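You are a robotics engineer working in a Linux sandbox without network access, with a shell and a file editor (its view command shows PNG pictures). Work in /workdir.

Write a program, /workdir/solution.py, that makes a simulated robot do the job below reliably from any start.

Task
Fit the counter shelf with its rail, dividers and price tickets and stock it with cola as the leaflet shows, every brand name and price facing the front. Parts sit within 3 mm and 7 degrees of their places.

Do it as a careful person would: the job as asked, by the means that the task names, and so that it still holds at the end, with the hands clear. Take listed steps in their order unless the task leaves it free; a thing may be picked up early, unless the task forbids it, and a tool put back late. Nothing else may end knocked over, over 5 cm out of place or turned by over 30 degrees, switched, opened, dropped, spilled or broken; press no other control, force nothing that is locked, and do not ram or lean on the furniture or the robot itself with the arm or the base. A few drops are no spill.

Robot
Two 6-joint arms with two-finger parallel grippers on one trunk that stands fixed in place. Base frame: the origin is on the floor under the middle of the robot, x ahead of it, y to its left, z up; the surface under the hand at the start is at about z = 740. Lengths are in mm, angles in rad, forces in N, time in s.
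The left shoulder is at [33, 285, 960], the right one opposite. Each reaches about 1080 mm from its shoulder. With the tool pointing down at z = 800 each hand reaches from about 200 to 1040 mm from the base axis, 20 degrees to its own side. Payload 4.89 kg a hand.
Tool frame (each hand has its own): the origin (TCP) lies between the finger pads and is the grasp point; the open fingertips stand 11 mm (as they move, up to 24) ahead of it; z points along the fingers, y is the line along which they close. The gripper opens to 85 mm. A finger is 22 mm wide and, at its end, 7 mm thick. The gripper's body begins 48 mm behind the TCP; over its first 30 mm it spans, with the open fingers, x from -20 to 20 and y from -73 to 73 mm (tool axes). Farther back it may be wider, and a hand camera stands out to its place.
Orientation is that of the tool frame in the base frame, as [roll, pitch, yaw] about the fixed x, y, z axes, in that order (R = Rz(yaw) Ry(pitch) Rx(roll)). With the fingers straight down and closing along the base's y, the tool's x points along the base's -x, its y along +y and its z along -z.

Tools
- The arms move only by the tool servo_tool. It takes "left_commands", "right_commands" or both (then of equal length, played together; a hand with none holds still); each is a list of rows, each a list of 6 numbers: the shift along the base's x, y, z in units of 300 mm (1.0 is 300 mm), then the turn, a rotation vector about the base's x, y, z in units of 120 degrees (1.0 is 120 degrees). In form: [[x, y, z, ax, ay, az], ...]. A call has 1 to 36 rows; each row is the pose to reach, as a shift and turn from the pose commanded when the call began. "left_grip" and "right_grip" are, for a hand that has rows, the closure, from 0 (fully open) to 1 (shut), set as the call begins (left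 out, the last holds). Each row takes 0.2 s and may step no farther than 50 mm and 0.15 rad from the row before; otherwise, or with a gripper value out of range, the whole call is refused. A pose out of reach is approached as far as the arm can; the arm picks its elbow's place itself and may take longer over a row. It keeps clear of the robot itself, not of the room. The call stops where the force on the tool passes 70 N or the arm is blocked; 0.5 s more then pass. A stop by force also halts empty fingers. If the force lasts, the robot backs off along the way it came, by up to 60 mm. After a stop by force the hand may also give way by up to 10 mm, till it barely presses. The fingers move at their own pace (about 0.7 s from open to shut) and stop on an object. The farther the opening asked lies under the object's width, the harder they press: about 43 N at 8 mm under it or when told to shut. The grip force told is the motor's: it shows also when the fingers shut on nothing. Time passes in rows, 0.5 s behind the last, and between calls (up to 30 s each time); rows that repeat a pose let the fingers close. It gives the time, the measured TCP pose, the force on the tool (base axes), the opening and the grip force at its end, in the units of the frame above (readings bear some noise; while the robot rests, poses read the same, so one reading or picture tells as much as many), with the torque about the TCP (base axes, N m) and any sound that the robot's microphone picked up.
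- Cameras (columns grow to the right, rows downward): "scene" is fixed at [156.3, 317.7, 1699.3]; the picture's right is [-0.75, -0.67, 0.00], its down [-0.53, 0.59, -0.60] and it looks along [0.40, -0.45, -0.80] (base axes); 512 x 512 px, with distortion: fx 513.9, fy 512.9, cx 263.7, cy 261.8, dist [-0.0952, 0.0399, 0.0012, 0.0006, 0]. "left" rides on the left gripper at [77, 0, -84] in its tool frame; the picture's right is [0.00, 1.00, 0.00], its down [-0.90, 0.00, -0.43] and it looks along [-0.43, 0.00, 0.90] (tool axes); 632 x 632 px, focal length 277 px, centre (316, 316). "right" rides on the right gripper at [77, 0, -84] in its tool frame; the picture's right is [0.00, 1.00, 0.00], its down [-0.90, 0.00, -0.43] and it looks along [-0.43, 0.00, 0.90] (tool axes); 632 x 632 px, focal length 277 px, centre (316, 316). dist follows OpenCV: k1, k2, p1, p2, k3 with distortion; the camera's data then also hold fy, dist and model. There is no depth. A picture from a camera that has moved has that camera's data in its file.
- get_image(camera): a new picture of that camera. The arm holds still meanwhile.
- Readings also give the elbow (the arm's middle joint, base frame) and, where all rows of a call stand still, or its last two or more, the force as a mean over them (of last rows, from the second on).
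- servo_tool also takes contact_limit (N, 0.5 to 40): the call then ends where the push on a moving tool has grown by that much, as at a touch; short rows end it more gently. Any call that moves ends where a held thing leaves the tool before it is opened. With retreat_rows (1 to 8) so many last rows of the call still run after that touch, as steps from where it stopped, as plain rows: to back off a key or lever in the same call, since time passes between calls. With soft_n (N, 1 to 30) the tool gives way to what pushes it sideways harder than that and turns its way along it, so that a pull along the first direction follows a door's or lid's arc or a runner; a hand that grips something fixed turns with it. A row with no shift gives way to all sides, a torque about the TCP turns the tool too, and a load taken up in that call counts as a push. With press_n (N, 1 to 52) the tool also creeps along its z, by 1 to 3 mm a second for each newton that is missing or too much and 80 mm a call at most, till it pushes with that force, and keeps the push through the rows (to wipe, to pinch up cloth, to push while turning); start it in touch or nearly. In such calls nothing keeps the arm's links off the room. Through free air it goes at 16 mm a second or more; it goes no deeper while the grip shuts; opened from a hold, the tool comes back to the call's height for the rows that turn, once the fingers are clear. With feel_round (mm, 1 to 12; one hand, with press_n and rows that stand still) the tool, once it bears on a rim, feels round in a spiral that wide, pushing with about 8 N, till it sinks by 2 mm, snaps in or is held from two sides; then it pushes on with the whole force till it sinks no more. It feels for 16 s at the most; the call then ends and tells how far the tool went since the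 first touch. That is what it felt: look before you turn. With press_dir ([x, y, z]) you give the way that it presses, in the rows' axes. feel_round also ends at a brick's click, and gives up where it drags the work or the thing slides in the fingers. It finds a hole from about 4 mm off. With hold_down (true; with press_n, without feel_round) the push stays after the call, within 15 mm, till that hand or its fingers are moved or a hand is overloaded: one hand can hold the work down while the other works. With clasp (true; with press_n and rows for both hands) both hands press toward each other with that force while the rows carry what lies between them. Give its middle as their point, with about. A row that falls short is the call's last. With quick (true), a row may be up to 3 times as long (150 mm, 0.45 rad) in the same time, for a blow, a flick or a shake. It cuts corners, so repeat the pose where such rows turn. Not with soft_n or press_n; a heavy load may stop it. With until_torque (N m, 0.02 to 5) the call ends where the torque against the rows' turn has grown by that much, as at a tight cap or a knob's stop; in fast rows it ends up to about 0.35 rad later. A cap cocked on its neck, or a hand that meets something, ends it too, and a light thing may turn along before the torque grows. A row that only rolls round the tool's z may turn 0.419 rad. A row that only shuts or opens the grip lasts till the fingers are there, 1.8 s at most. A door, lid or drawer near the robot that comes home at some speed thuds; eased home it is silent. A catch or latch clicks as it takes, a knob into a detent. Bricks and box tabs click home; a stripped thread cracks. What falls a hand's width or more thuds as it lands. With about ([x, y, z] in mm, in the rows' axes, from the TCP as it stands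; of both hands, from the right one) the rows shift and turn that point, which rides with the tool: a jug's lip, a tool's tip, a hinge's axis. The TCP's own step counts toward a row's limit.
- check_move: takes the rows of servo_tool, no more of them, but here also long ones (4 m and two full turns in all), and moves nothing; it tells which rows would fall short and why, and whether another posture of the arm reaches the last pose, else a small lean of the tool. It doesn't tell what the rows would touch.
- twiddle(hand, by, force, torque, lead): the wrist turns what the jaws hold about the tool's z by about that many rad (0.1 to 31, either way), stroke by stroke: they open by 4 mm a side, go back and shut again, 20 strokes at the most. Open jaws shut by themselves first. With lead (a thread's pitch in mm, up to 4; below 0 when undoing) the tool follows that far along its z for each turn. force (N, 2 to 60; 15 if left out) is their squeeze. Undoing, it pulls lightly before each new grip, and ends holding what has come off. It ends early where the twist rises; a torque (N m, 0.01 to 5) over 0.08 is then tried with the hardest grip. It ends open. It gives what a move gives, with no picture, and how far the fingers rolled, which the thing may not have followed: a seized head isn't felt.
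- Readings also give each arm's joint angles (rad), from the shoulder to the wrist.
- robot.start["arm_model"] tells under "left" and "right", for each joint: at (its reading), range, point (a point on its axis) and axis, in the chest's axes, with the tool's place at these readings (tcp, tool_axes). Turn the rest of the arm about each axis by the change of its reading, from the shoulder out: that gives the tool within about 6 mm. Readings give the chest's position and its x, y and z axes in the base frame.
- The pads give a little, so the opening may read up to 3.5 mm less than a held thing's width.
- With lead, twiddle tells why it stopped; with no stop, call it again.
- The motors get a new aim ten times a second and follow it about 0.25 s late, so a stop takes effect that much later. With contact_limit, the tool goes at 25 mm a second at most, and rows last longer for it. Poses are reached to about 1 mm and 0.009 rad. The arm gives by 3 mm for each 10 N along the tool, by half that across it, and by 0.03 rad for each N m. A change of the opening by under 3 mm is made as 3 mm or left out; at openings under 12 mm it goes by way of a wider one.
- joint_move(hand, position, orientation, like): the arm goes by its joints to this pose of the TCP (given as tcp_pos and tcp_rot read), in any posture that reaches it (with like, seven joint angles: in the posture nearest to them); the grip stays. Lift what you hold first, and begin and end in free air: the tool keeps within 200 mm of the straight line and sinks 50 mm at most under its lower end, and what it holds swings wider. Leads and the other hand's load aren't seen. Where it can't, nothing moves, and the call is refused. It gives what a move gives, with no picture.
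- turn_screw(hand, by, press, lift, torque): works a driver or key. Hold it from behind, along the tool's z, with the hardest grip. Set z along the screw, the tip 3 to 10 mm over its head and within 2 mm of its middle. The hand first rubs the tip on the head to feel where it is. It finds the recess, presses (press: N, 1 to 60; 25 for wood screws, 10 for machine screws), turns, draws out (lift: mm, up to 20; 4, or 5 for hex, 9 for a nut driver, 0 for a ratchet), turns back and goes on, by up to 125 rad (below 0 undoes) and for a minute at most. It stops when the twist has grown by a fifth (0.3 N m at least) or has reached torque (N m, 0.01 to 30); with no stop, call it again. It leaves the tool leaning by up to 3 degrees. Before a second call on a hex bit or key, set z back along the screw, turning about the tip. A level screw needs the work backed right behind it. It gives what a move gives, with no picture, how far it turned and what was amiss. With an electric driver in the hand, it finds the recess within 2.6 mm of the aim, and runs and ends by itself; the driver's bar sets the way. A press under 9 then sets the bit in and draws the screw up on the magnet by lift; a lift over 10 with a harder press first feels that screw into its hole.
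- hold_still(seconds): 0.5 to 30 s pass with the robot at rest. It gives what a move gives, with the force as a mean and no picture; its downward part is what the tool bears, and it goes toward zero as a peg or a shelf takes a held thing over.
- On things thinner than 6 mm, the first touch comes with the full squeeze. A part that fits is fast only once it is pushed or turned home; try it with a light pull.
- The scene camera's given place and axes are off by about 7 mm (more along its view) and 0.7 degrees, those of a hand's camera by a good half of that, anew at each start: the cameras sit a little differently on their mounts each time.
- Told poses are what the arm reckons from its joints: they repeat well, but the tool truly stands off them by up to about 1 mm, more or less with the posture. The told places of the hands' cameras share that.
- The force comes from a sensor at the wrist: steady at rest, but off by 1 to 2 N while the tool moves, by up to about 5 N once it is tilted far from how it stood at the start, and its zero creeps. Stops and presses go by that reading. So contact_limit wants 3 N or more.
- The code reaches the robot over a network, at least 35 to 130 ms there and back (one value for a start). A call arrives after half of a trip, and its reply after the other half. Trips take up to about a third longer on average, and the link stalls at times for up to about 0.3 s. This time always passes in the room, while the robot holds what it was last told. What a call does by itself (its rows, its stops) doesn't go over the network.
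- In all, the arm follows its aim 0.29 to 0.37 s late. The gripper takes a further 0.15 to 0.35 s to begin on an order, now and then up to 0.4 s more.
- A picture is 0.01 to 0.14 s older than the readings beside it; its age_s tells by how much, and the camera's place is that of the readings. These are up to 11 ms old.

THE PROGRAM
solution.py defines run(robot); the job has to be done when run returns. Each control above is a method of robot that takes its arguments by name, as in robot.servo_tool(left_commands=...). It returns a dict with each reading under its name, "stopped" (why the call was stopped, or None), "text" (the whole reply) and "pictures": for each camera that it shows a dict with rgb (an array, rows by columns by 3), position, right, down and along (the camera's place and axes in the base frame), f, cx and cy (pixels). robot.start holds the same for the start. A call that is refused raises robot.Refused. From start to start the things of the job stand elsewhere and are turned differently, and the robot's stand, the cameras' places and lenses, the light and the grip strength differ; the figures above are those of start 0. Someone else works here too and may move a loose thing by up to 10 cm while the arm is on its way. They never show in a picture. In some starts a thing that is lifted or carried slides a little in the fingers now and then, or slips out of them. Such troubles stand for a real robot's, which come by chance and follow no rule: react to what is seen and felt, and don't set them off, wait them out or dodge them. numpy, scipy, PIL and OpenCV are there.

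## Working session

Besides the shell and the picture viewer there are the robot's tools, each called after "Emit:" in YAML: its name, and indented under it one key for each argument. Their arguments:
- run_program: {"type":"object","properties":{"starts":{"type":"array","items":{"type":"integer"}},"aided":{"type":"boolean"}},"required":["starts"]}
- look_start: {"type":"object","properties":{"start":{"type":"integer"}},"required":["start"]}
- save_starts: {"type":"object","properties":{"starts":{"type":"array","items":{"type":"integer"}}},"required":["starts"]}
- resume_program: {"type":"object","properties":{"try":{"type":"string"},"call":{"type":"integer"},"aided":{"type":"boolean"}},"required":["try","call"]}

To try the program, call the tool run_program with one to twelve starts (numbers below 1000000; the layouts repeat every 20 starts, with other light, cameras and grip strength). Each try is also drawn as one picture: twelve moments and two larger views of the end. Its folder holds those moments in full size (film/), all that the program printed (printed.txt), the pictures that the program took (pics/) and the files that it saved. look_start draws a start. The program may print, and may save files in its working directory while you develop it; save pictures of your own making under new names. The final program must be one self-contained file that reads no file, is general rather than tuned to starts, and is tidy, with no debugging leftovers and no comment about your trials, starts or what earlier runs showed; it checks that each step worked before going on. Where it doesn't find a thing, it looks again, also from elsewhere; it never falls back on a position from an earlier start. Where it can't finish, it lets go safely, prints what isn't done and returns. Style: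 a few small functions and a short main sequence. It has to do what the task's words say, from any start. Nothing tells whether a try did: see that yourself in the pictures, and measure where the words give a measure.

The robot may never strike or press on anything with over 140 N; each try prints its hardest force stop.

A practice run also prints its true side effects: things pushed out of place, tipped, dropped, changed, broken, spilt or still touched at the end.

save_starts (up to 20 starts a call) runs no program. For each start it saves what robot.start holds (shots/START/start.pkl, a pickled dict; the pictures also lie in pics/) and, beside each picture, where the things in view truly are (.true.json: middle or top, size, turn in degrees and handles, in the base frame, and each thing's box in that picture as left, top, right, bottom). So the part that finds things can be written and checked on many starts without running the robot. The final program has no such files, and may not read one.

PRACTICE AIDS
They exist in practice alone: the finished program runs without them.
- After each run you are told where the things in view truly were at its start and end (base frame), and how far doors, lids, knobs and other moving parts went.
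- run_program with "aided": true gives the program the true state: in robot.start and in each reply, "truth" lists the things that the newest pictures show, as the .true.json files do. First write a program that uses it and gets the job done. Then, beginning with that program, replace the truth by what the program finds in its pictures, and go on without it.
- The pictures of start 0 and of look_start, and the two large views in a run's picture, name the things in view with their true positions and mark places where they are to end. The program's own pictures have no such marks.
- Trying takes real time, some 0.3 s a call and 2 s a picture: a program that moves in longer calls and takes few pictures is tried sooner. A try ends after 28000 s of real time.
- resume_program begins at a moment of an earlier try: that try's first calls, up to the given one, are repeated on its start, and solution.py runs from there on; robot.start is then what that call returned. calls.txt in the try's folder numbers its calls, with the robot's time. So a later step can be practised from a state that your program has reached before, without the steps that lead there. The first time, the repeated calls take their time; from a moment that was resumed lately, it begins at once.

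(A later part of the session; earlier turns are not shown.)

```bash
cd /workdir; wc -l dev/p[1-5]_*.py; cat dev/p1_geom.py dev/p2_models.py
```

```text
  168 dev/p1_geom.py
  166 dev/p2_models.py
  233 dev/p3_vision.py
  218 dev/p4_arm.py
  648 dev/p5_job.py
 1433 total
"""Fits out the counter shelf and stocks it with cola as the leaflet shows.

Every thing is a small coloured model. The hand cameras find it by colour and measure it by its
outline; the same models serve to plan grips and paths that touch nothing else. While one hand
sets a part in, the other one watches. Lengths are in mm, angles in degrees, and poses are
4 x 4 matrices in the robot's base frame.
"""
from collections import namedtuple
from contextlib import suppress
from functools import lru_cache
from itertools import islice, product

import cv2
import numpy as np
from numpy.linalg import inv
from scipy.spatial import cKDTree
from scipy.spatial.distance import cdist
from scipy.spatial.transform import Rotation

TABLE = 740.0
LEVELS = np.array([0, 6, 8, 20, 30])  # the table, the ticket pockets, the rack's slots and top, the shelf's floor
UP = np.array([0.0, 0.0, 1.0])
SLIDE = 28  # how far a thing may slide down in the fingers and still be held
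RANDOM = np.random.default_rng(0)
RED, YELLOW, GREEN, BLUE, PURPLE, PALE, DARK, ANY = (1 << bit for bit in range(8))


class Trouble(Exception):
    """A step did not work out."""


class Blocked(Trouble):
    """An arm did not get to where it was sent."""


# ---------------------------------------------------------------- poses

def frame(position=(0, 0, 0), turn=(0, 0, 0)):
    """Pose from a position and a rotation vector; either may be an array of them."""
    position, turn = np.broadcast_arrays(np.array(position, float), np.array(turn, float))
    pose = np.tile(np.eye(4), position.shape[:-1] + (1, 1))
    pose[..., :3, :3] = Rotation.from_rotvec(np.radians(turn).reshape(-1, 3)).as_matrix().reshape(turn.shape + (3,))
    pose[..., :3, 3] = position
    return pose


def spin(angle, axis=UP):
    return frame(turn=np.multiply.outer(angle, axis))


def turn_of(pose):
    return Rotation.from_matrix(pose[..., :3, :3]).as_rotvec(degrees=True)


def tilt_of(pose, upright=1):
    return np.degrees(np.arccos(np.clip(upright * pose[..., 2, 2], -1, 1)))


def origin(pose):
    return pose[..., :3, 3]


def apply(pose, points):
    return points @ np.swapaxes(pose[..., :3, :3], -1, -2) + pose[..., None, :3, 3]


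def length(vectors):
    return np.linalg.norm(vectors, axis=-1)


def unit(vectors):
    return vectors / (length(vectors)[..., None] + 1e-9)


def dot(a, b):
    return (a * b).sum(-1)


X, Y = np.eye(3)[:2]
DOWN = spin(180, Y)
FLIPS = frame(turn=[(0, 0, 0), (0, 0, 180), (180, 0, 0), (0, 180, 0)])


# ---------------------------------------------------------------- shapes

Solid = namedtuple("Solid", "rings colours")
Edges = namedtuple("Edges", "point along normal beyond limit colour")


def box(x, y, z, colour=0, pose=np.eye(4)):
    (near, far), (right, left), (low, high) = np.sort([x, y, z])
    ring = np.array([(far, left, 0), (near, left, 0), (near, right, 0), (far, right, 0)], float)
    middle = 0 * ring + ring.mean(0)
    rings = np.array([middle + low * UP, ring + low * UP, ring + high * UP, middle + high * UP])
    return Solid(apply(pose, rings), np.full(3, colour))


def lathe(*profile):
    """A round solid from (radius, height, colour from there on), foot first."""
    ring = spin(np.arange(0, 360, 10))[:, :3, 0]
    return Solid(np.array([radius * ring + z * UP for radius, z, _ in profile]), np.array([p[2] for p in profile[:-1]]))


def faces_of(solid):
    """The four corners of each face, counter-clockwise from outside, by ring and place in the ring."""
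    onward = np.roll(solid.rings, -1, 1)
    return np.array([solid.rings[:-1], onward[:-1], onward[1:], solid.rings[1:]])


def skin_of(solid):
    """Points all over a solid's surface, some 3 mm apart."""
    points = []
    for a, b, c, d in faces_of(solid).reshape(4, -1, 3).swapaxes(0, 1):
        low, high = np.linspace([a, d], [b, c], int(max(length(b - a), length(c - d)) / 3) + 2, axis=1)
        points.append(np.linspace(low, high, int(length(d - a) / 3) + 2).reshape(-1, 3))
    return np.concatenate(points)


def edges_of(solid):
    """Points along each coloured face's border, with the normals of that face and of the face beyond."""
    faces = faces_of(solid)
    normal = unit(np.cross(faces[2] - faces[0], faces[3] - faces[1]))
    below, above = (np.roll(normal, k, 0) * (np.roll(solid.colours, k) == solid.colours)[:, None, None] for k in (1, -1))
    beyond = np.array([below, np.roll(normal, -1, 1), above, np.roll(normal, 1, 1)])
    for side, ring, place in np.ndindex(faces.shape[:3]):
        a, b, other = faces[side, ring, place], faces[(side + 1) % 4, ring, place], beyond[side, ring, place]
        limit = 0.0 if faces.shape[2] > 4 and other.any() else 0.2
        count = int(np.ceil(length(b - a) / (3 + length(b - a) / 100))) if solid.colours[ring] else 0
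        for point in np.linspace(a, b, 2 * count + 1)[1::2]:
            yield point, unit(b - a), normal[ring, place], other, limit, solid.colours[ring]


def select(table, rows):
    return type(table)(*(column[rows] for column in table))


def thin_out(points, cell):
    return points[np.unique(points // cell, axis=0, return_index=True)[1]]


class Shape:
    def __init__(self, *solids):
        self.low, self.high = (np.array([bound(s.rings, (0, 1)) for s in solids]) for bound in (np.min, np.max))
        self.half = np.maximum(self.high.max(0), -self.low.min(0))
        self.round = solids[0].rings.shape[1] > 4
        self.corners = np.concatenate([s.rings.reshape(-1, 3) for s in solids])
        self.skin = thin_out(np.concatenate([skin_of(s) for s in solids]), 2)
        self.edges = Edges(*map(np.array, zip(*(row for s in solids for row in edges_of(s)))))
        marks = select(self.edges, RANDOM.permutation(len(self.edges.point))[:250])
        self.marks = marks._replace(point=marks.point + 2 * np.cross(marks.normal, marks.along))

    def height(self, poses):
        """How high over the table its lowest point is."""
        return apply(poses, self.corners)[..., 2].min(-1) - TABLE

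    def grounded(self, poses, levels):
        return frame(np.multiply.outer(levels - self.height(poses), UP)) @ poses

    def settled(self, pose):
        """The nearest pose in which it stands or lies flat on the table, the rack or the shelf."""
        up = pose[2, :3]
        sides = [UP, -UP, unit(up * [1, 1, 0])] if self.round else [*np.eye(3), *-np.eye(3)]
        pose = pose @ frame(turn=Rotation.align_vectors(up, max(sides, key=up.dot))[0].as_rotvec(degrees=True))
        return self.grounded(pose, LEVELS[abs(LEVELS - self.height(pose)).argmin()])

    def unspun(self, pose, before):
        """A pose without the turn about a round shape's axis, which its outline cannot tell."""
        return pose @ spin(-turn_of(inv(before) @ pose)[2] * self.round)


Bulk = namedtuple("Bulk", "low high balls")


def fingertip(opening):
    """How far the fingertips stand ahead of the TCP."""
    return 24.5 - 13.5 * ((opening - 10) / 75) ** 2


@lru_cache(None)
def gripper(opening):
    """The hand in its tool frame as boxes, and as balls (x, y, z, radius) that fill them."""
    gap, tip = opening / 2, fingertip(opening)
    finger = np.array([[(-11, gap, tip - 38), (11, gap + 8, tip)], [(-11, gap, tip - 40), (11, gap + 14, tip - 18)],
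                       [(-19, gap + 2, -85), (19, gap + 32, tip - 38)]])
    body = [[(-20, -38, -88), (20, 38, -50)], [(-38, -38, -160), (38, 38, -84)],
            [(-57, -22, -125), (-30, 22, -86)], [(64, -18, -112), (97, 18, -78)]]
    low, high = np.sort(np.concatenate([finger, finger * [1, -1, 1], body]), 1).swapaxes(0, 1)
    balls = []
    for a, b in zip(low, high):
        radius = (b - a).min() / 2
        steps = [np.linspace(p + radius, q - radius, int(np.ceil((q - p) / radius - 1.01))) for p, q in zip(a, b)]
        balls += product(*steps, [radius])
    return Bulk(low, high, np.array(balls))


# ---------------------------------------------------------------- the things of the job
# Each has z up and its front towards -x when it is in its place.

def shelf_solids():
    yield box((-57, 89), (-176, 176), (3, 30), PALE)
    yield box((83, 89), (-176, 176), (30, 100), PALE)
    yield box((-89, -57), (-135, 135), (3, 6), PALE)
    for side in (-1, 1):
        yield box((-57, 83), (side * 172, side * 176), (30, 70), PALE)
        yield box((-85.3, -73.7), (side * 54, side * 118), (6, 17.5))
        yield box((-52, -38), (side * 163, side * 172), (30, 62))
    for y in (-86, 0, 86):
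        yield box((-39, -28), (y - 6.5, y + 6.5), (30, 52))
        yield box((73, 83), (y - 6.5, y + 6.5), (30, 70))


def plate(x, y, z, colour):
    return Shape(box((-x / 2, x / 2), (-y / 2, y / 2), (-z / 2, z / 2), colour))


SHELF = Shape(*shelf_solids())
LEAFLET = Shape(box((0, 3), (-210, 210), (0, 297), PALE, spin(27, Y)))
ROUND_LEAFLET = Shape(box((0, 3), (-235, 235), (-20, 297), PALE, spin(27, Y)))
RACK = Shape(box((-48, 48), (-180, 180), (0, 8), ANY), *(box((x - 2, x + 2), (-171, 171), (8, 20)) for x in (-42, -30, -6, 6, 30, 42)))
CAN = Shape(lathe((0, -67, 0), (23, -67, 0), (25.8, -50, PURPLE), (25.8, 53.5, 0), (24.3, 56.5, PURPLE),
                  (21.7, 63, 0), (22.2, 66.5, PALE), (0, 66.5, 0)))
BOTTLE = Shape(lathe((0, 80.5, 0), (15.3, 80.5, PURPLE), (15.3, 98, PURPLE), (0, 98, 0)),
               lathe((0, -98, 0), (24, -98, DARK), (26.8, -75, DARK), (26.8, -28, 0), (26.8, -25, PURPLE),
                     (26.8, 19.5, 0), (27.1, 22, DARK), (27.1, 36, DARK), (24.8, 48, DARK), (19.5, 60.2, 0),
                     (13, 72, 0), (13, 80.5, 0)))

# Light patches of a product's label: from and to (degrees from the front), foot, top, slant, brightness.
LABEL = [(-47.5, 40, 0, 20.5, 0.39, 1.0), (-35, 36, 5, 15, 0, 0.65), (-25, 27, -14.5, -1.5, 0, 0.75),
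         (-15, 18, -21, -16, 0, 0.4), (-140.5, -82, -21.5, -6.5, 0, 0.7), (-140, -90, -5, 20, 0, 0.2),
         (91.5, 94.5, -19, 20, 0, 0.35), (144.5, 147.5, -19, 20, 0, 0.35), (100, 140, -8, 10, 0, 0.25),
         (158, 176, -20, 21, 0, 0.55),
         *[(a + bend, a + bend + 6, foot, foot + 17.5, slant, 0.85) for a in (-76.5, -65.5, 58.5, 69.5)
           for bend, foot, slant in ((0, -16, 0.4), (7, 1.5, -0.4))]]

# Points on a surface, and how bright each is if the thing is turned by each of the turns.
Artwork = namedtuple("Artwork", "points normals turns patterns")


def label(middle):
    angle, height = np.meshgrid(np.arange(-180.0, 180), np.arange(-21.0, 21, 2))
    pattern = 0 * angle
    for left, right, foot, top, slant, brightness in LABEL:
        upright = angle - slant * (height - foot)
        pattern[(left < upright) & (upright < right) & (foot < height) & (height < top)] = brightness
    pattern, normals = cv2.GaussianBlur(pattern, (0, 0), 2, sigmaY=0.7), -spin(angle[:, ::2].ravel())[:, :3, 0]
    return Artwork(26.3 * normals + (height[:, ::2].reshape(-1, 1) + middle) * UP, normals, spin(np.arange(360)),
                   np.array([np.roll(pattern, turn, 1)[:, ::2].ravel() for turn in range(360)]))


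def lettering(text, width, height, weight):
    canvas = cv2.putText(np.zeros((200, 1200), np.uint8), text, (30, 130), cv2.FONT_HERSHEY_SIMPLEX, 4, 255, weight)
    left, top, across, down = cv2.boundingRect(canvas)
    return cv2.resize(canvas[top:top + down, left:left + across], (width, height), interpolation=cv2.INTER_AREA)


def price(size, amount):
    across, height = np.meshgrid(np.arange(25.5, -26, -1), np.arange(22.5, -23, -1))
    front, pattern = np.stack([0 * across - 2.5, across, height], -1).reshape(-1, 3), 0 * across
    pattern[2:8, 1:51] -= lettering(f"COLA {size} ml", 50, 6, 12)
    pattern[14:32, 8:44] -= lettering(amount, 36, 18, 24)
    upright, blank = cv2.GaussianBlur(pattern, (0, 0), 1).ravel(), np.zeros(len(front))
    points, inverted = np.r_[front, front * [-1, -1, 1]], upright[::-1]
    return Artwork(points, unit(points * X), FLIPS, np.block([[upright, blank], [blank, upright], [inverted, blank], [blank, inverted]]))


# A grip: how the hand is turned from straight down, the points pinched, how far the fingertips go past
# them, the pitches allowed, the width there, how much wider the fingers open and how much narrower
# they shut, and a cost against plainer grips.
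Grip = namedtuple("Grip", "turn points bite pitches width spare squeeze cost")
Grasps = namedtuple("Grasps", "pose pinch width spare squeeze cost")
PITCHES = (0, -15, 15, -30, 30, -45, 45)
STEEP = (-30, 30, -45, 45, -60, 60)


class Kind:
    """A sort of thing; lift is how high over its place it is brought in."""

    def __init__(self, name, shape, lift, artwork, grips):
        self.name, self.shape, self.lift, self.artwork = name, shape, lift, artwork
        self.symmetries = FLIPS[:1] if artwork else FLIPS
        self.load = thin_out(shape.skin, 10)
        self.grasps = Grasps(*map(np.array, zip(*(row for grip in grips for row in self.grasps_of(grip)))))

    def grasps_of(self, grip):
        """The tool poses of a grip at which the open hand does not touch the thing."""
        tree, balls = cKDTree(self.shape.skin), gripper(grip.width + grip.spare).balls
        sides = spin(np.arange(0, 360, 15)) if self.shape.round else FLIPS
        for (rank, point), pitch, half_turn in product(enumerate(grip.points), grip.pitches, FLIPS[:2]):
            pose = frame(point, grip.turn) @ DOWN @ spin(pitch, Y) @ frame((grip.bite - fingertip(grip.width)) * UP) @ half_turn
            if (tree.query(apply(pose, balls[:, :3]))[0] > balls[:, 3] + 2).all():
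                for side in sides:
                    yield side @ pose, side[:3, :3] @ point, grip.width, grip.spare, grip.squeeze, grip.cost + 8 * bool(rank)


# The first grip of each kind is the usual one; the others are for things that have fallen.
RAIL = Kind("rail", plate(5, 342, 45, RED), 80, None, [
    Grip((0, 0, 90), [(0, y, 12) for y in (0, 43, 100)], 10, PITCHES, 5, 14, 10, 0),
    Grip((0, 90, 90), [(0, y, 0) for y in (60, 30, 90, 120, 150)], 1.5, [0], 45, 10, 10, 20)])
DIVIDER = Kind("divider", plate(123, 4, 60, BLUE), 85, None, [
    Grip((0, 0, 0), [(x, 0, 10) for x in (0, 25, 42)], 13, PITCHES, 4, 14, 10, 0),
    Grip((90, 0, 0), [(x, 0, 0) for x in (40, 52, 22)], 1, [0], 60, 10, 10, 20)])
TICKET_GRIPS = [
    Grip((0, 0, 0), [(0, 0, 10)], 10, PITCHES, 56, 18, 3, 0), Grip((0, 0, 0), [(0, 0, 0)], -8, STEEP, 56, 10, 3, 20),
    Grip((0, 0, 90), [(0, 0, 14)], 8, PITCHES[:5], 5, 14, 10, 20),
    Grip((0, 90, 0), [(0, 0, z) for z in (0, 15)], 1.5, [0], 56, 10, 3, 30),
    Grip((120 / 3 ** 0.5,) * 3, [(0, y, 0) for y in (0, 18)], 1.5, [0], 50, 10, 3, 30)]
YELLOW_TICKET = Kind("yellow ticket", plate(5, 56, 50, YELLOW), 50, price(300, "2.50"), TICKET_GRIPS)
GREEN_TICKET = Kind("green ticket", plate(5, 56, 50, GREEN), 50, price(250, "2.00"), TICKET_GRIPS)
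COLA_CAN = Kind("can", CAN, 80, label(0), [
    Grip((0, 0, 0), [(0, 0, 32), (0, 0, 42)], 10, PITCHES + STEEP[4:], 53, 18, 10, 0),
    Grip((0, 90, 0), [(0, 0, z) for z in (0, -35, 35)], 10, (0, -25, 25), 53, 12, 10, 30)])
COLA_BOTTLE = Kind("bottle", BOTTLE, 80, label(-5.5), [
    Grip((0, 0, 0), [(0, 0, 88)], 11, PITCHES[:5], 30, 18, 10, 0), Grip((0, 0, 0), [(0, 0, 22)], 10, STEEP, 53, 18, 10, 20),
    Grip((0, 90, 0), [(0, 0, z) for z in (-10, -50, 25)], 10, (0, -25, 25), 53, 12, 10, 30)])

KINDS = [COLA_BOTTLE, COLA_CAN, RAIL, DIVIDER, YELLOW_TICKET, GREEN_TICKET]

# The leaflet's steps: what goes where, from the middle of the shelf's footprint on the table.
Place = namedtuple("Place", "kind position")
PLACES = [Place(RAIL, (-44.8, 0, 52.5)), *[Place(DIVIDER, (20.4, y, 60)) for y in (86, 0, -86)],
          *[Place(kind, (x, y, 30 + kind.shape.half[2])) for x in (50.5, -9.5)
            for kind, y in ((COLA_CAN, -43), (COLA_CAN, -129), (COLA_BOTTLE, 43), (COLA_BOTTLE, 129))],
          Place(YELLOW_TICKET, (-79.5, 86, 31)), Place(GREEN_TICKET, (-79.5, -86, 31))]


# How well a fit agrees with the pictures: below FAINT the thing is not there, above CLEAR it surely is.
FAINT, CLEAR = 0.15, 0.27


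class Thing:
    def __init__(self, shape, pose, kind=None):
        self.shape, self.pose, self.kind = shape, pose, kind
        self.score = 1.0
        self.front_known = not (kind and kind.artwork)
```

```bash
cd /workdir; cat dev/p3_vision.py
```

```text
# ---------------------------------------------------------------- seeing
# A tint is log(red / green) + j log(blue / green); a hue is its angle, span and least strength.

TABLE_TINT = 0.26 - 0.32j
HUES = {RED: (-6, 22, 0.5), YELLOW: (-78, 14, 0.7), GREEN: (-120, 25, 0.35), BLUE: (125, 26, 0.25), PURPLE: (58, 38, 0.22)}

# The ways in which a fit may move a thing: the error expected along and about three axes.
RESTING, SLID = np.array([(10, 10, 0, 0, 0, 5), (0.3, 0.3, 10, 0, 0, 0)])
PINCHED, LOOSE = np.array([(10, 10, 10, 0, 5, 0), (10, 10, 10, 5, 5, 5)])


def hidden(eye, points, things):
    """Which points lie behind one of the things."""
    behind = np.zeros(len(points), bool)
    for thing in things:
        start = apply(inv(thing.pose), eye[None])
        rays = (apply(inv(thing.pose), points) - start)[:, None] + 1e-9
        a, b = (thing.shape.low - 1.5 - start) / rays, (thing.shape.high + 1.5 - start) / rays
        enter, leave = np.minimum(a, b).max(-1), np.maximum(a, b).min(-1)
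        behind |= ((0 < enter) & (enter < leave) & (enter < 1)).any(-1)
    return behind


def facing(eye, poses, points, normals):
    """The cosines at which a model's surface points are seen."""
    return dot(unit(apply(inv(poses), eye[None]) - points), normals)


class View:
    """A hand camera's picture, sorted into colours, with the place it was taken from."""

    def __init__(self, picture, arm, robot_parts):
        axes = np.array([picture[name] for name in ("right", "down", "along")]).T
        self.arm, self.told = arm, frame(picture["position"], turn_of(axes))
        self.focal, self.centre = picture["f"], np.array([picture["cx"], picture["cy"]]) - 0.5
        self.rgb = cv2.GaussianBlur(picture["rgb"].astype(np.float32), (0, 0), 0.7)
        self.robot_parts = robot_parts
        cells = np.stack(np.meshgrid(*[np.arange(2, n, 4) for n in self.rgb.shape[1::-1]]), -1)
        free = ~hidden(self.eye, self.rays(cells.reshape(-1, 2), 1000), robot_parts[:1]).reshape(cells.shape[:2])
        free = np.pad(free[1:-1, 1:-1], 1).repeat(4, 0).repeat(4, 1)
        self.colours = (self.sort_colours(free) * free).astype(np.uint8)

    def sort_colours(self, free):
        """A bit for each colour that a pixel has. A camera's first picture of the table top sets its balance."""
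        log = np.log(self.rgb + 8)
        tint, light = log[..., 0] - log[..., 1] + 1j * (log[..., 2] - log[..., 1]), log.mean(-1)
        if self.arm.balance is None:
            rays = self.rays(np.argwhere(free)[:, ::-1], 1) - self.eye
            free = free.copy()
            free[free] = within((self.eye + rays * (TABLE - self.eye[2]) / rays[:, 2:])[:, :2], (480, -500), (1000, 500))
            table = free & (abs(tint - (0.21 - 0.21j)) < 0.18)
            self.arm.balance = np.median(tint[table].real) + 1j * np.median(tint[table].imag), np.median(light[table])
        tint, light = tint - self.arm.balance[0] + TABLE_TINT, light - self.arm.balance[1]
        masks = {colour: (abs(np.angle(tint * np.exp(-1j * np.radians(hue)), deg=True)) < span) & (abs(tint) > strength)
                 for colour, (hue, span, strength) in HUES.items()}
        masks[PALE] = (abs(tint) < 0.27) & (light > -0.5)
        masks[DARK] = (light < -0.5) & ~masks[PURPLE]
        return ANY + sum(colour * mask for colour, mask in masks.items())

    @property
    def eye(self):
        return origin(self.told @ self.arm.mount)

    def rays(self, pixels, depth):
        return apply(self.told @ self.arm.mount, np.c_[(pixels - self.centre) / self.focal, np.ones(len(pixels))] * depth)

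    def project(self, points, nudge=np.eye(4)):
        camera = self.told @ self.arm.mount @ nudge
        seen = (points - origin(camera)) @ camera[:3, :3]
        return seen[..., :2] / np.maximum(seen[..., 2:], 1) * self.focal + self.centre

    def shows(self, colours, pixels):
        """Whether pixels have the colours, and whether they show more than the camera's own hand."""
        cell = np.rint(pixels).astype(int)
        bits = self.colours[cell[..., 1].clip(0, len(self.rgb) - 1), cell[..., 0].clip(0, self.rgb.shape[1] - 1)]
        return (bits & colours) > 0, bits > 0

    def sees(self, points, others):
        return self.shows(ANY, self.project(points))[0] & ~hidden(self.eye, points, self.robot_parts[1:] + others)


def count_marks(shape, poses, views, others=None):
    """For each pose, how many surface points show their colour, and how many should."""
    marks, points = shape.marks, apply(poses, shape.marks.point)
    right = due = 0
    for view in views:
        value, seen = view.shows(marks.colour, view.project(points))
        seen &= facing(view.eye, poses, marks.point, marks.normal) > 0.25
        if others is not None:
            seen &= view.sees(points, others)
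        right, due = right + (value & seen).sum(-1), due + seen.sum(-1)
    return right, due


def match(shape, poses, views, others=None):
    right, due = count_marks(shape, poses, views, others)
    return right / (due + 10)


def find_edges(view, colours, pixels, outward, reach):
    """How far out, in pixels, each colour really ends; NaN where it has no edge within reach."""
    offsets = np.arange(-reach - 2, reach + 2.1, 0.5)
    lines = (pixels[:, None] + outward[:, None] * offsets[:, None]).astype(np.float32)
    profile, inside = cv2.remap(view.rgb, lines, None, cv2.INTER_LINEAR), view.shows(colours[:, None], lines)[0]
    slope = length(profile[:, 2:] - profile[:, :-2])
    before, here, after = slope[:, 2:-4], slope[:, 3:-3], slope[:, 4:-2]
    score = np.sqrt(here) * inside[:, :-8] * (1 - 0.7 * inside[:, 8:]) * ((here >= before) & (here > after) & (here > 5))
    best = (score * np.exp(-0.5 * (offsets[4:-4] / reach) ** 2)).argmax(1)
    score, before, here, after = (a[np.arange(len(best)), best] for a in (score, before, here, after))
    return np.where(score > 0, offsets[4 + best] + 0.25 * (after - before) / (2 * here - before - after + 1e-9), np.nan)


def trace(shape, pose, view, others, reach, nudge):
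    """The outline points that a view should show, the pixels where they are, and the outward directions."""
    own, beyond = (facing(view.eye, pose, shape.edges.point, n) for n in (shape.edges.normal, shape.edges.beyond))
    edges = select(shape.edges, (own > shape.edges.limit) & (beyond <= shape.edges.limit))
    edges = select(edges, view.sees(apply(pose, edges.point), others))
    pixels, onward = (view.project(apply(pose, p), nudge) for p in (edges.point, edges.point + edges.along))
    outward = unit(onward - pixels)[:, ::-1] * [-1, 1]
    if len(pixels):
        pixels = pixels + outward * find_edges(view, edges.colour, pixels, outward, reach)[:, None]
    return edges.point, pixels, outward


def fit(shape, pose, views, others, freedom, axes=np.eye(4), reach=8, arms=()):
    """Moves a shape till its outline lies on the pictures' edges; gives the pose and the share that does.

    freedom is given in the axes of the pose axes. The camera mounts of arms are solved for as well.
    """
    pivot = frame(origin(pose - axes)) @ axes
    scale = np.r_[freedom, [4, 4, 4, 0.4, 0.4, 0.4] * len(arms)]
    guess = np.zeros(len(scale))

    def unpack(values):
        moved, *nudges = frame(*(values * scale).reshape(-1, 2, 3).swapaxes(0, 1))
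        return pivot @ moved @ inv(pivot) @ pose, [nudges[arms.index(v.arm)] if arms else np.eye(4) for v in views]

    def misses(values):
        moved, nudges = unpack(values)
        return np.concatenate([dot(view.project(apply(moved, points), nudge) - pixels, outward)
                               for view, nudge, (points, pixels, outward) in zip(views, nudges, traces)])

    for reach in (reach, reach, max(3, reach // 2), 3, 2):
        moved, nudges = unpack(guess)
        traces = [trace(shape, moved, view, others, reach, nudge) for view, nudge in zip(views, nudges)]
        base, miss = guess, misses(guess)
        slopes = np.nan_to_num([(misses(guess + step) - miss) / 0.01 for step in 0.01 * np.eye(len(scale))])
        miss = np.nan_to_num(miss)
        for _ in range(6):
            weighted = slopes / (1 + ((miss + (guess - base) @ slopes) * 4 / reach) ** 2) / 2
            guess = np.linalg.solve(weighted @ slopes.T + np.eye(len(scale)), weighted @ (base @ slopes - miss))
    support = (abs(misses(guess)) < 1).sum() / (len(miss) + 10)
    moved, nudges = unpack(guess)
    for arm, nudge in {view.arm: nudge for view, nudge in zip(views, nudges)}.items():
        arm.mount = arm.mount @ nudge
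    return shape.unspun(moved, pose), support


def climb(shape, poses, views, tilting):
    """Jiggles rough poses into ones whose colours match better."""
    wobble = np.r_[1, 1, tilting, np.array([tilting, tilting, 1]) * 70 / shape.half.max()]
    for size in np.geomspace(14, 1.5, 10 + 8 * tilting):
        steps = RANDOM.normal(size=(len(poses), 16, 6)) * wobble * size * RANDOM.integers(2, size=(len(poses), 16, 6))
        steps[:, 0] = 0
        tries = frame(origin(poses)[:, None] + steps[..., :3], steps[..., 3:]) @ frame(-origin(poses))[:, None] @ poses[:, None]
        poses = tries[np.arange(len(tries)), match(shape, tries, views).argmax(1)]
    return poses


def best_apart(shape, poses, views, most):
    """The best matching poses that lie well apart."""
    kept, rest = [], poses[np.argsort(-match(shape, poses, views))]
    while len(rest) and len(kept) < most:
        kept.append(rest[0])
        rest = rest[length(origin(rest) - origin(rest[0])) > 12 + 0.4 * shape.half.min()]
    return np.array(kept)


def within(points, low, high):
    return ((points > low) & (points < high)).all(-1)


def inside(points, things, margin):
    """Which points lie in one of the things."""
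    return np.any([within(apply(inv(t.pose), points)[:, None], t.shape.low - margin, t.shape.high + margin).any(-1) for t in things]
                  + [np.zeros(len(points))], 0)


def colour_spots(colour, heights, views, others, area):
    """For each height, a point over the area that has the colour from most sides and is in no known thing; or NaN."""
    spots = np.full((len(heights), 3), np.nan)
    for view in RANDOM.choice(views, 3 * len(views)):
        rays = view.rays(np.argwhere(view.colours & colour)[:, ::-1], 1) - view.eye
        rays = rays[rays[:, 2] < -0.1] / rays[rays[:, 2] < -0.1, 2:]
        rays = rays[within((view.eye + rays * (heights.min() - view.eye[2]))[:, :2], *area)]
        rows = np.flatnonzero(np.isnan(spots[:, 0]) & (RANDOM.random(len(spots)) < 0.3))
        if len(rays):
            points = view.eye + RANDOM.choice(rays, len(rows)) * (heights[rows, None] - view.eye[2])
            value, seen = np.sum([other.shows(colour, other.project(points)) for other in views], 0)
            good = (value > np.maximum(1, 0.3 * seen)) & ~inside(points, others, 3)
            spots[rows[good]] = points[good]
    return spots


def search(shape, poses, views, others, area, tilting=False):
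    """Shifts poses sideways onto the shape's colour; gives those that match best."""
    colour = shape.edges.colour[0]
    marks = apply(poses, RANDOM.choice(shape.marks.point[shape.marks.colour == colour], (len(poses), 1)))[:, 0]
    shifts = colour_spots(colour, marks[:, 2], views, others, area) - marks
    found = ~np.isnan(shifts[:, 0])
    if not found.any():
        return []
    poses = best_apart(shape, frame(shifts[found]) @ poses[found], views, 40)
    return list(best_apart(shape, climb(shape, poses, views, tilting), views, 12))


def read_artwork(artwork, pose, views, others):
    """The log odds for each of the turns that it brings the thing's front onto the print."""
    odds, points = np.zeros(len(artwork.turns)), apply(pose, artwork.points)
    for view in views:
        cosine = facing(view.eye, pose, artwork.points, artwork.normals)
        seen = cosine > 0.2
        seen[seen] = view.sees(points[seen], others)
        if seen.sum() > 200:
            red = cv2.remap(view.rgb, view.project(points[None, seen]).astype(np.float32), None, cv2.INTER_LINEAR)[0, :, 0]
            shading = np.linalg.qr(np.c_[cosine[seen] ** 0, cosine[seen]])[0]
            rows = np.vstack([red, artwork.patterns[:, seen]])
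            rows = unit(rows - rows @ shading @ shading.T)
            detail = cosine[seen].sum() * (200 / max(200, length(view.eye - origin(pose)))) ** 2
            odds -= detail / 20 * (np.log(1 - (rows[1:] @ rows[0]).clip(0, 0.95) ** 2) + 0.2 * length(rows[1:]))
    return odds
```

```bash
cd /workdir; cat dev/p4_arm.py
```

```text
# ---------------------------------------------------------------- moving

Posture = namedtuple("Posture", "balls roll reached")
LINK_RADII = [(42, 54), (45, 54), (45, 54), (44, 44, 44, 44, 48, 68), (62, 85), (70, 55, 55, 55, 60, 75)]


class Arm:
    def __init__(self, robot, name):
        self.robot, self.name, self.side = robot, name, 1 if name == "left" else -1
        self.base = np.add(robot.start["chest position"], robot.start["arm_model"][name]["point"][0])
        self.rest = frame((470, 450 * self.side, 1130)) @ DOWN
        self.mount, self.balance = np.eye(4), None
        self.held = self.grasp = None
        self.tried = np.zeros((0, 3))
        self.note(robot.start)
        self.aim = self.pose

    def note(self, reply):
        position, angles, self.opening, force = (reply[f"{self.name}_{key}"] for key in ("tcp_pos", "tcp_rot", "grip_width", "contact_force"))
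        self.pose, self.force = frame(position, Rotation.from_euler("xyz", angles).as_rotvec(degrees=True)), np.array(force)
        if self.held:
            self.held.pose = self.pose @ inv(self.grasp.pose)

    def posture(self, poses):
        """For tool poses: balls along the arm's links, the wrist's roll, and whether the arm gets there."""
        x, y, z = (poses[..., :3, k] for k in range(3))
        wrist = origin(poses) - 242 * z
        out = wrist - self.base
        radius = length(out[..., :2]).clip(135)
        heading = np.arctan2(out[..., 1], out[..., 0]) + self.side * np.arcsin(134 / radius)
        across = np.stack([-np.sin(heading), np.cos(heading), 0 * heading], -1)
        ahead = unit(np.cross(z, across))
        span = out - 100 * ahead + 134 * self.side * across
        stretch = length(span)[..., None].clip(40, 817)
        along = (425 ** 2 - 392 ** 2 + stretch ** 2) / (2 * stretch)
        elbow = self.base + along * unit(span) + np.sqrt(425 ** 2 - along ** 2) * np.cross(unit(span), across)
        inward = -134 * self.side * across
        joints = [wrist + 100 * z, wrist, wrist - 100 * ahead, self.base + span, elbow, elbow + inward, self.base + inward]
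        balls = [np.concatenate([a + (b - a) * (k + 1) / len(radii), 0 * stretch + radius], -1)
                 for a, b, radii in zip(joints, joints[1:], LINK_RADII) for k, radius in enumerate(radii)]
        balls, roll = np.stack(balls, -2), np.degrees(np.arctan2(dot(y, ahead), -dot(x, ahead)))
        hand_to_upper_arm = length(balls[..., -6:, :3] - (origin(poses) - 70 * z)[..., None, :]).min(-1)
        reached = ((190 < stretch[..., 0]) & (stretch[..., 0] < 808) & (radius > 230) & (hand_to_upper_arm > 190)
                   & (abs(roll) < 168) & (abs(dot(z, across)) < 0.9) & (z[..., 2] < -0.4))
        return Posture(balls, roll, reached)

    def balls(self, poses, opening):
        hand = np.tile(gripper(round(opening)).balls, poses.shape[:-2] + (1, 1))
        hand[..., :3] = apply(poses, hand[..., :3])
        return np.concatenate([hand, self.posture(poses).balls], -2)

    def parts(self):
        """The hand and the arm as things that block the view."""
        centres, radii = np.hsplit(self.posture(self.pose).balls, [3])
        return [Thing(gripper(round(self.opening)), self.pose), Thing(Bulk(centres - radii, centres + radii, None), np.eye(4))]

    def line(self, start, end, step):
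        """Poses on the straight way to end, with the wrist rolling the way round that it can."""
        roll = self.posture(end).roll - self.posture(start).roll
        swing = turn_of(inv(start) @ end @ spin(-roll))
        count = int(max(length(origin(end - start)), 4 * (abs(roll) + length(swing))) / step) + 1
        share = np.linspace(0, 1, count + 1)[1:]
        return frame(np.outer(share, origin(end - start))) @ start @ spin(share, swing) @ spin(share * roll)

    def servo(self, poses, **options):
        """Runs through poses; tells whether a touch ended the move."""
        rows = np.c_[origin(poses - self.aim) / 300, turn_of(poses @ inv(self.aim)) / 120]
        reply = self.robot.servo_tool(**{f"{self.name}_commands": rows.tolist()}, **options)
        self.note(reply)
        off, turned = length(origin(self.pose - poses[-1])), length(turn_of(inv(self.pose) @ poses[-1]))
        self.aim = poses[-1] if turned < 1 else self.pose
        if reply["stopped"] or "out of reach" in reply["text"] or off > 1.5 + 0.6 * length(self.force):
            self.aim = frame(origin(self.pose - self.aim)) @ self.aim
        if self.held and self.opening < self.grasp.width - 0.6 * min(self.grasp.squeeze, self.grasp.width):
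            thing, self.held = self.held, None
            thing.score = 0
            raise Trouble(f"the {thing.kind.name} slipped out")
        if reply["stopped"] and "contact_limit" in options:
            return True
        if reply["stopped"] or off > 6 or turned > 3:
            raise Blocked(f"the {self.name} arm did not get there ({reply['stopped'] or 'out of reach'})")
        return False

    def move(self, end, step=30, **options):
        poses = self.line(self.aim, end, step)
        return any(self.servo(poses[k:k + 20], **options) for k in range(0, len(poses), 20))

    def follow(self, way):
        """Goes from corner to corner; where it is blocked, it returns to the last one."""
        for start, end in zip([self.aim] + way, way):
            try:
                if not np.allclose(start, end, atol=0.01):
                    self.move(end)
            except Blocked:
                self.move(start)
                raise

    def line_up(self, pose):
        """Takes out the arm's own error till the held thing's foot is where it would be at a pose."""
        foot = frame(-self.held.shape.half[2] * UP)
        for attempt in range(4):
            miss, twist = origin((pose - self.held.pose) @ foot), turn_of(pose @ inv(self.held.pose))
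            if length(miss) < 0.7 and (length(twist) < 0.3 or attempt):
                return
            self.move((frame(miss) if attempt else pose @ inv(self.held.pose)) @ self.aim)

    def stay(self, **options):
        self.servo(np.array([self.aim] * 3), **options)

    def open(self, opening):
        self.held = None
        self.stay(**{f"{self.name}_grip": float(np.clip(1 - opening / 85.3, 0, 1))})

    def close(self, thing, grasp):
        self.open(grasp.width - grasp.squeeze)
        if not -min(5, 0.4 * grasp.width) < self.opening - grasp.width < 4:
            raise Trouble(f"the fingers missed the {thing.kind.name}")
        self.held, self.grasp = thing, grasp

    def creep(self, end, limit=6):
        """Goes on gently till the tool is at end or stays blocked; gives the distance left."""
        for _ in range(3):
            if not self.move(end, 3, contact_limit=limit) or length(origin(end - self.pose)) < 5:
                break
        return length(origin(end - self.pose))

    def feel(self, direction):
        """Steps sideways by the millimetre till the held thing meets a wall."""
        self.stay()
        before = self.force
        for _ in range(9):
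            self.servo(np.array([frame(direction) @ self.aim] * 3))
            if (before - self.force) @ direction > 2:
                return
        raise Trouble(f"the {self.held.kind.name} met no wall")


def backed(tool, distance=70):
    return tool @ frame(-distance * UP)


def raised(pose, height):
    return frame(max(0, height - pose[2, 3]) * UP) @ pose


def padded(radii):
    """Ball radii with the extra room that the robot keeps round its links."""
    return radii + 15 * (radii > 40)


class Room:
    """What an arm has to keep clear of: things, the table, the walls round it, and maybe the other arm."""

    def __init__(self, arm, things, area, other=None):
        self.arm, self.area = arm, area
        self.tree = cKDTree(np.concatenate([np.zeros((1, 3))] + [apply(t.pose, t.shape.skin) for t in things]), balanced_tree=False)
        self.other = other.balls(other.pose, other.opening) if other else np.zeros((1, 4))
        if other and other.held:
            self.other = np.r_[self.other, other.posture(frame(-other.held.kind.lift * UP) @ other.pose).balls]

    def gaps(self, points, radii=0):
        near = self.tree.query(points, distance_upper_bound=130)[0]
        return (np.minimum(near, points[..., 2] - TABLE) - radii).min(-1)

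    def allows(self, poses, opening, margin, load=None):
        """Whether the arm is clear at all the poses, and its load too, even if that slides."""
        if not self.arm.posture(poses).reached.all():
            return False
        balls = self.arm.balls(poses, opening)
        centres, radii = balls[..., :3], balls[..., 3]
        to_other = (cdist(centres.reshape(-1, 3), self.other[:, :3]) - padded(self.other[:, 3])).min(1).reshape(radii.shape)
        to_walls = (self.area[1] + 120 - centres[..., :2]).min(-1)
        return ((np.minimum(to_other - padded(radii), to_walls - radii).min(-1) > 2 * margin).all()
                and (self.gaps(centres, radii * 1.05) > margin).all()
                and (load is None or all((self.gaps(apply(poses, load) - slide * UP) > margin).all() for slide in (SLIDE, 0))))

    def allows_grip(self, tool, grasp, margin):
        """Whether the open hand can come in to a tool pose and close there."""
        way_in = np.array([backed(tool, distance) for distance in range(0, 71, 10)])
        return self.allows(way_in[:1], grasp.width, 0) and self.allows(way_in, grasp.width + grasp.spare, margin)

    def way(self, start, end, opening, load=None):
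        """Corner poses of a free way: up, across, perhaps round something, and down. None if there is none."""
        lowest = max(start[2, 3], end[2, 3]) if load is not None else 1020
        middle = self.arm.line(start, end, 12)

        @lru_cache(None)
        def clear_of(height, leaving):
            """The corner over the start or the end, if the way to it is free."""
            pose = start if leaving else end
            corner = raised(pose, height)
            if not self.arm.posture(corner).reached:
                corner = frame((SLIDE + 7) * leaving * UP) @ pose
            return corner if self.allows(self.arm.line(pose, corner, 12), opening, -1) else None

        for rise, aside in WAYS if load is not None else WAYS + [(-50, (0, 0)), (-100, (0, 0))]:
            high = lowest + rise
            via = [raised(frame((*aside, 0)) @ middle[len(middle) // 2], high)]
            starts = [[clear_of(high, True), *via * any(aside)]]
            if load is not None and high > start[2, 3] + 2 * SLIDE:
                starts.append([clear_of(start[2, 3] + SLIDE + 7, True), *via])
            for corners in starts:
                corners += [clear_of(high, False), end]
                if all(corner is not None for corner in corners) and self.allows_corners(corners, opening, load):
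                    return corners
        return None

    def allows_corners(self, corners, opening, load):
        """Whether a way is free, by a margin that grows away from its ends."""
        poses = np.concatenate([self.arm.line(a, b, 12) for a, b in zip(corners, corners[1:])])
        margin = (0.3 * cdist(origin(poses), origin(np.array([corners[0], corners[-1]]))).min(1)).clip(3, 18)
        return all(self.allows(poses[k::4], opening, margin[k::4], load) for k in range(min(4, len(poses))))


WAYS = sorted(product((0, 25, 50, 80, 115, 150), [(0, 0), *((r * np.cos(a), r * np.sin(a)) for r in (80, 170) for a in np.arange(8) * np.pi / 4)]),
              key=lambda way: way[0] + 0.3 * length(way[1]))
```

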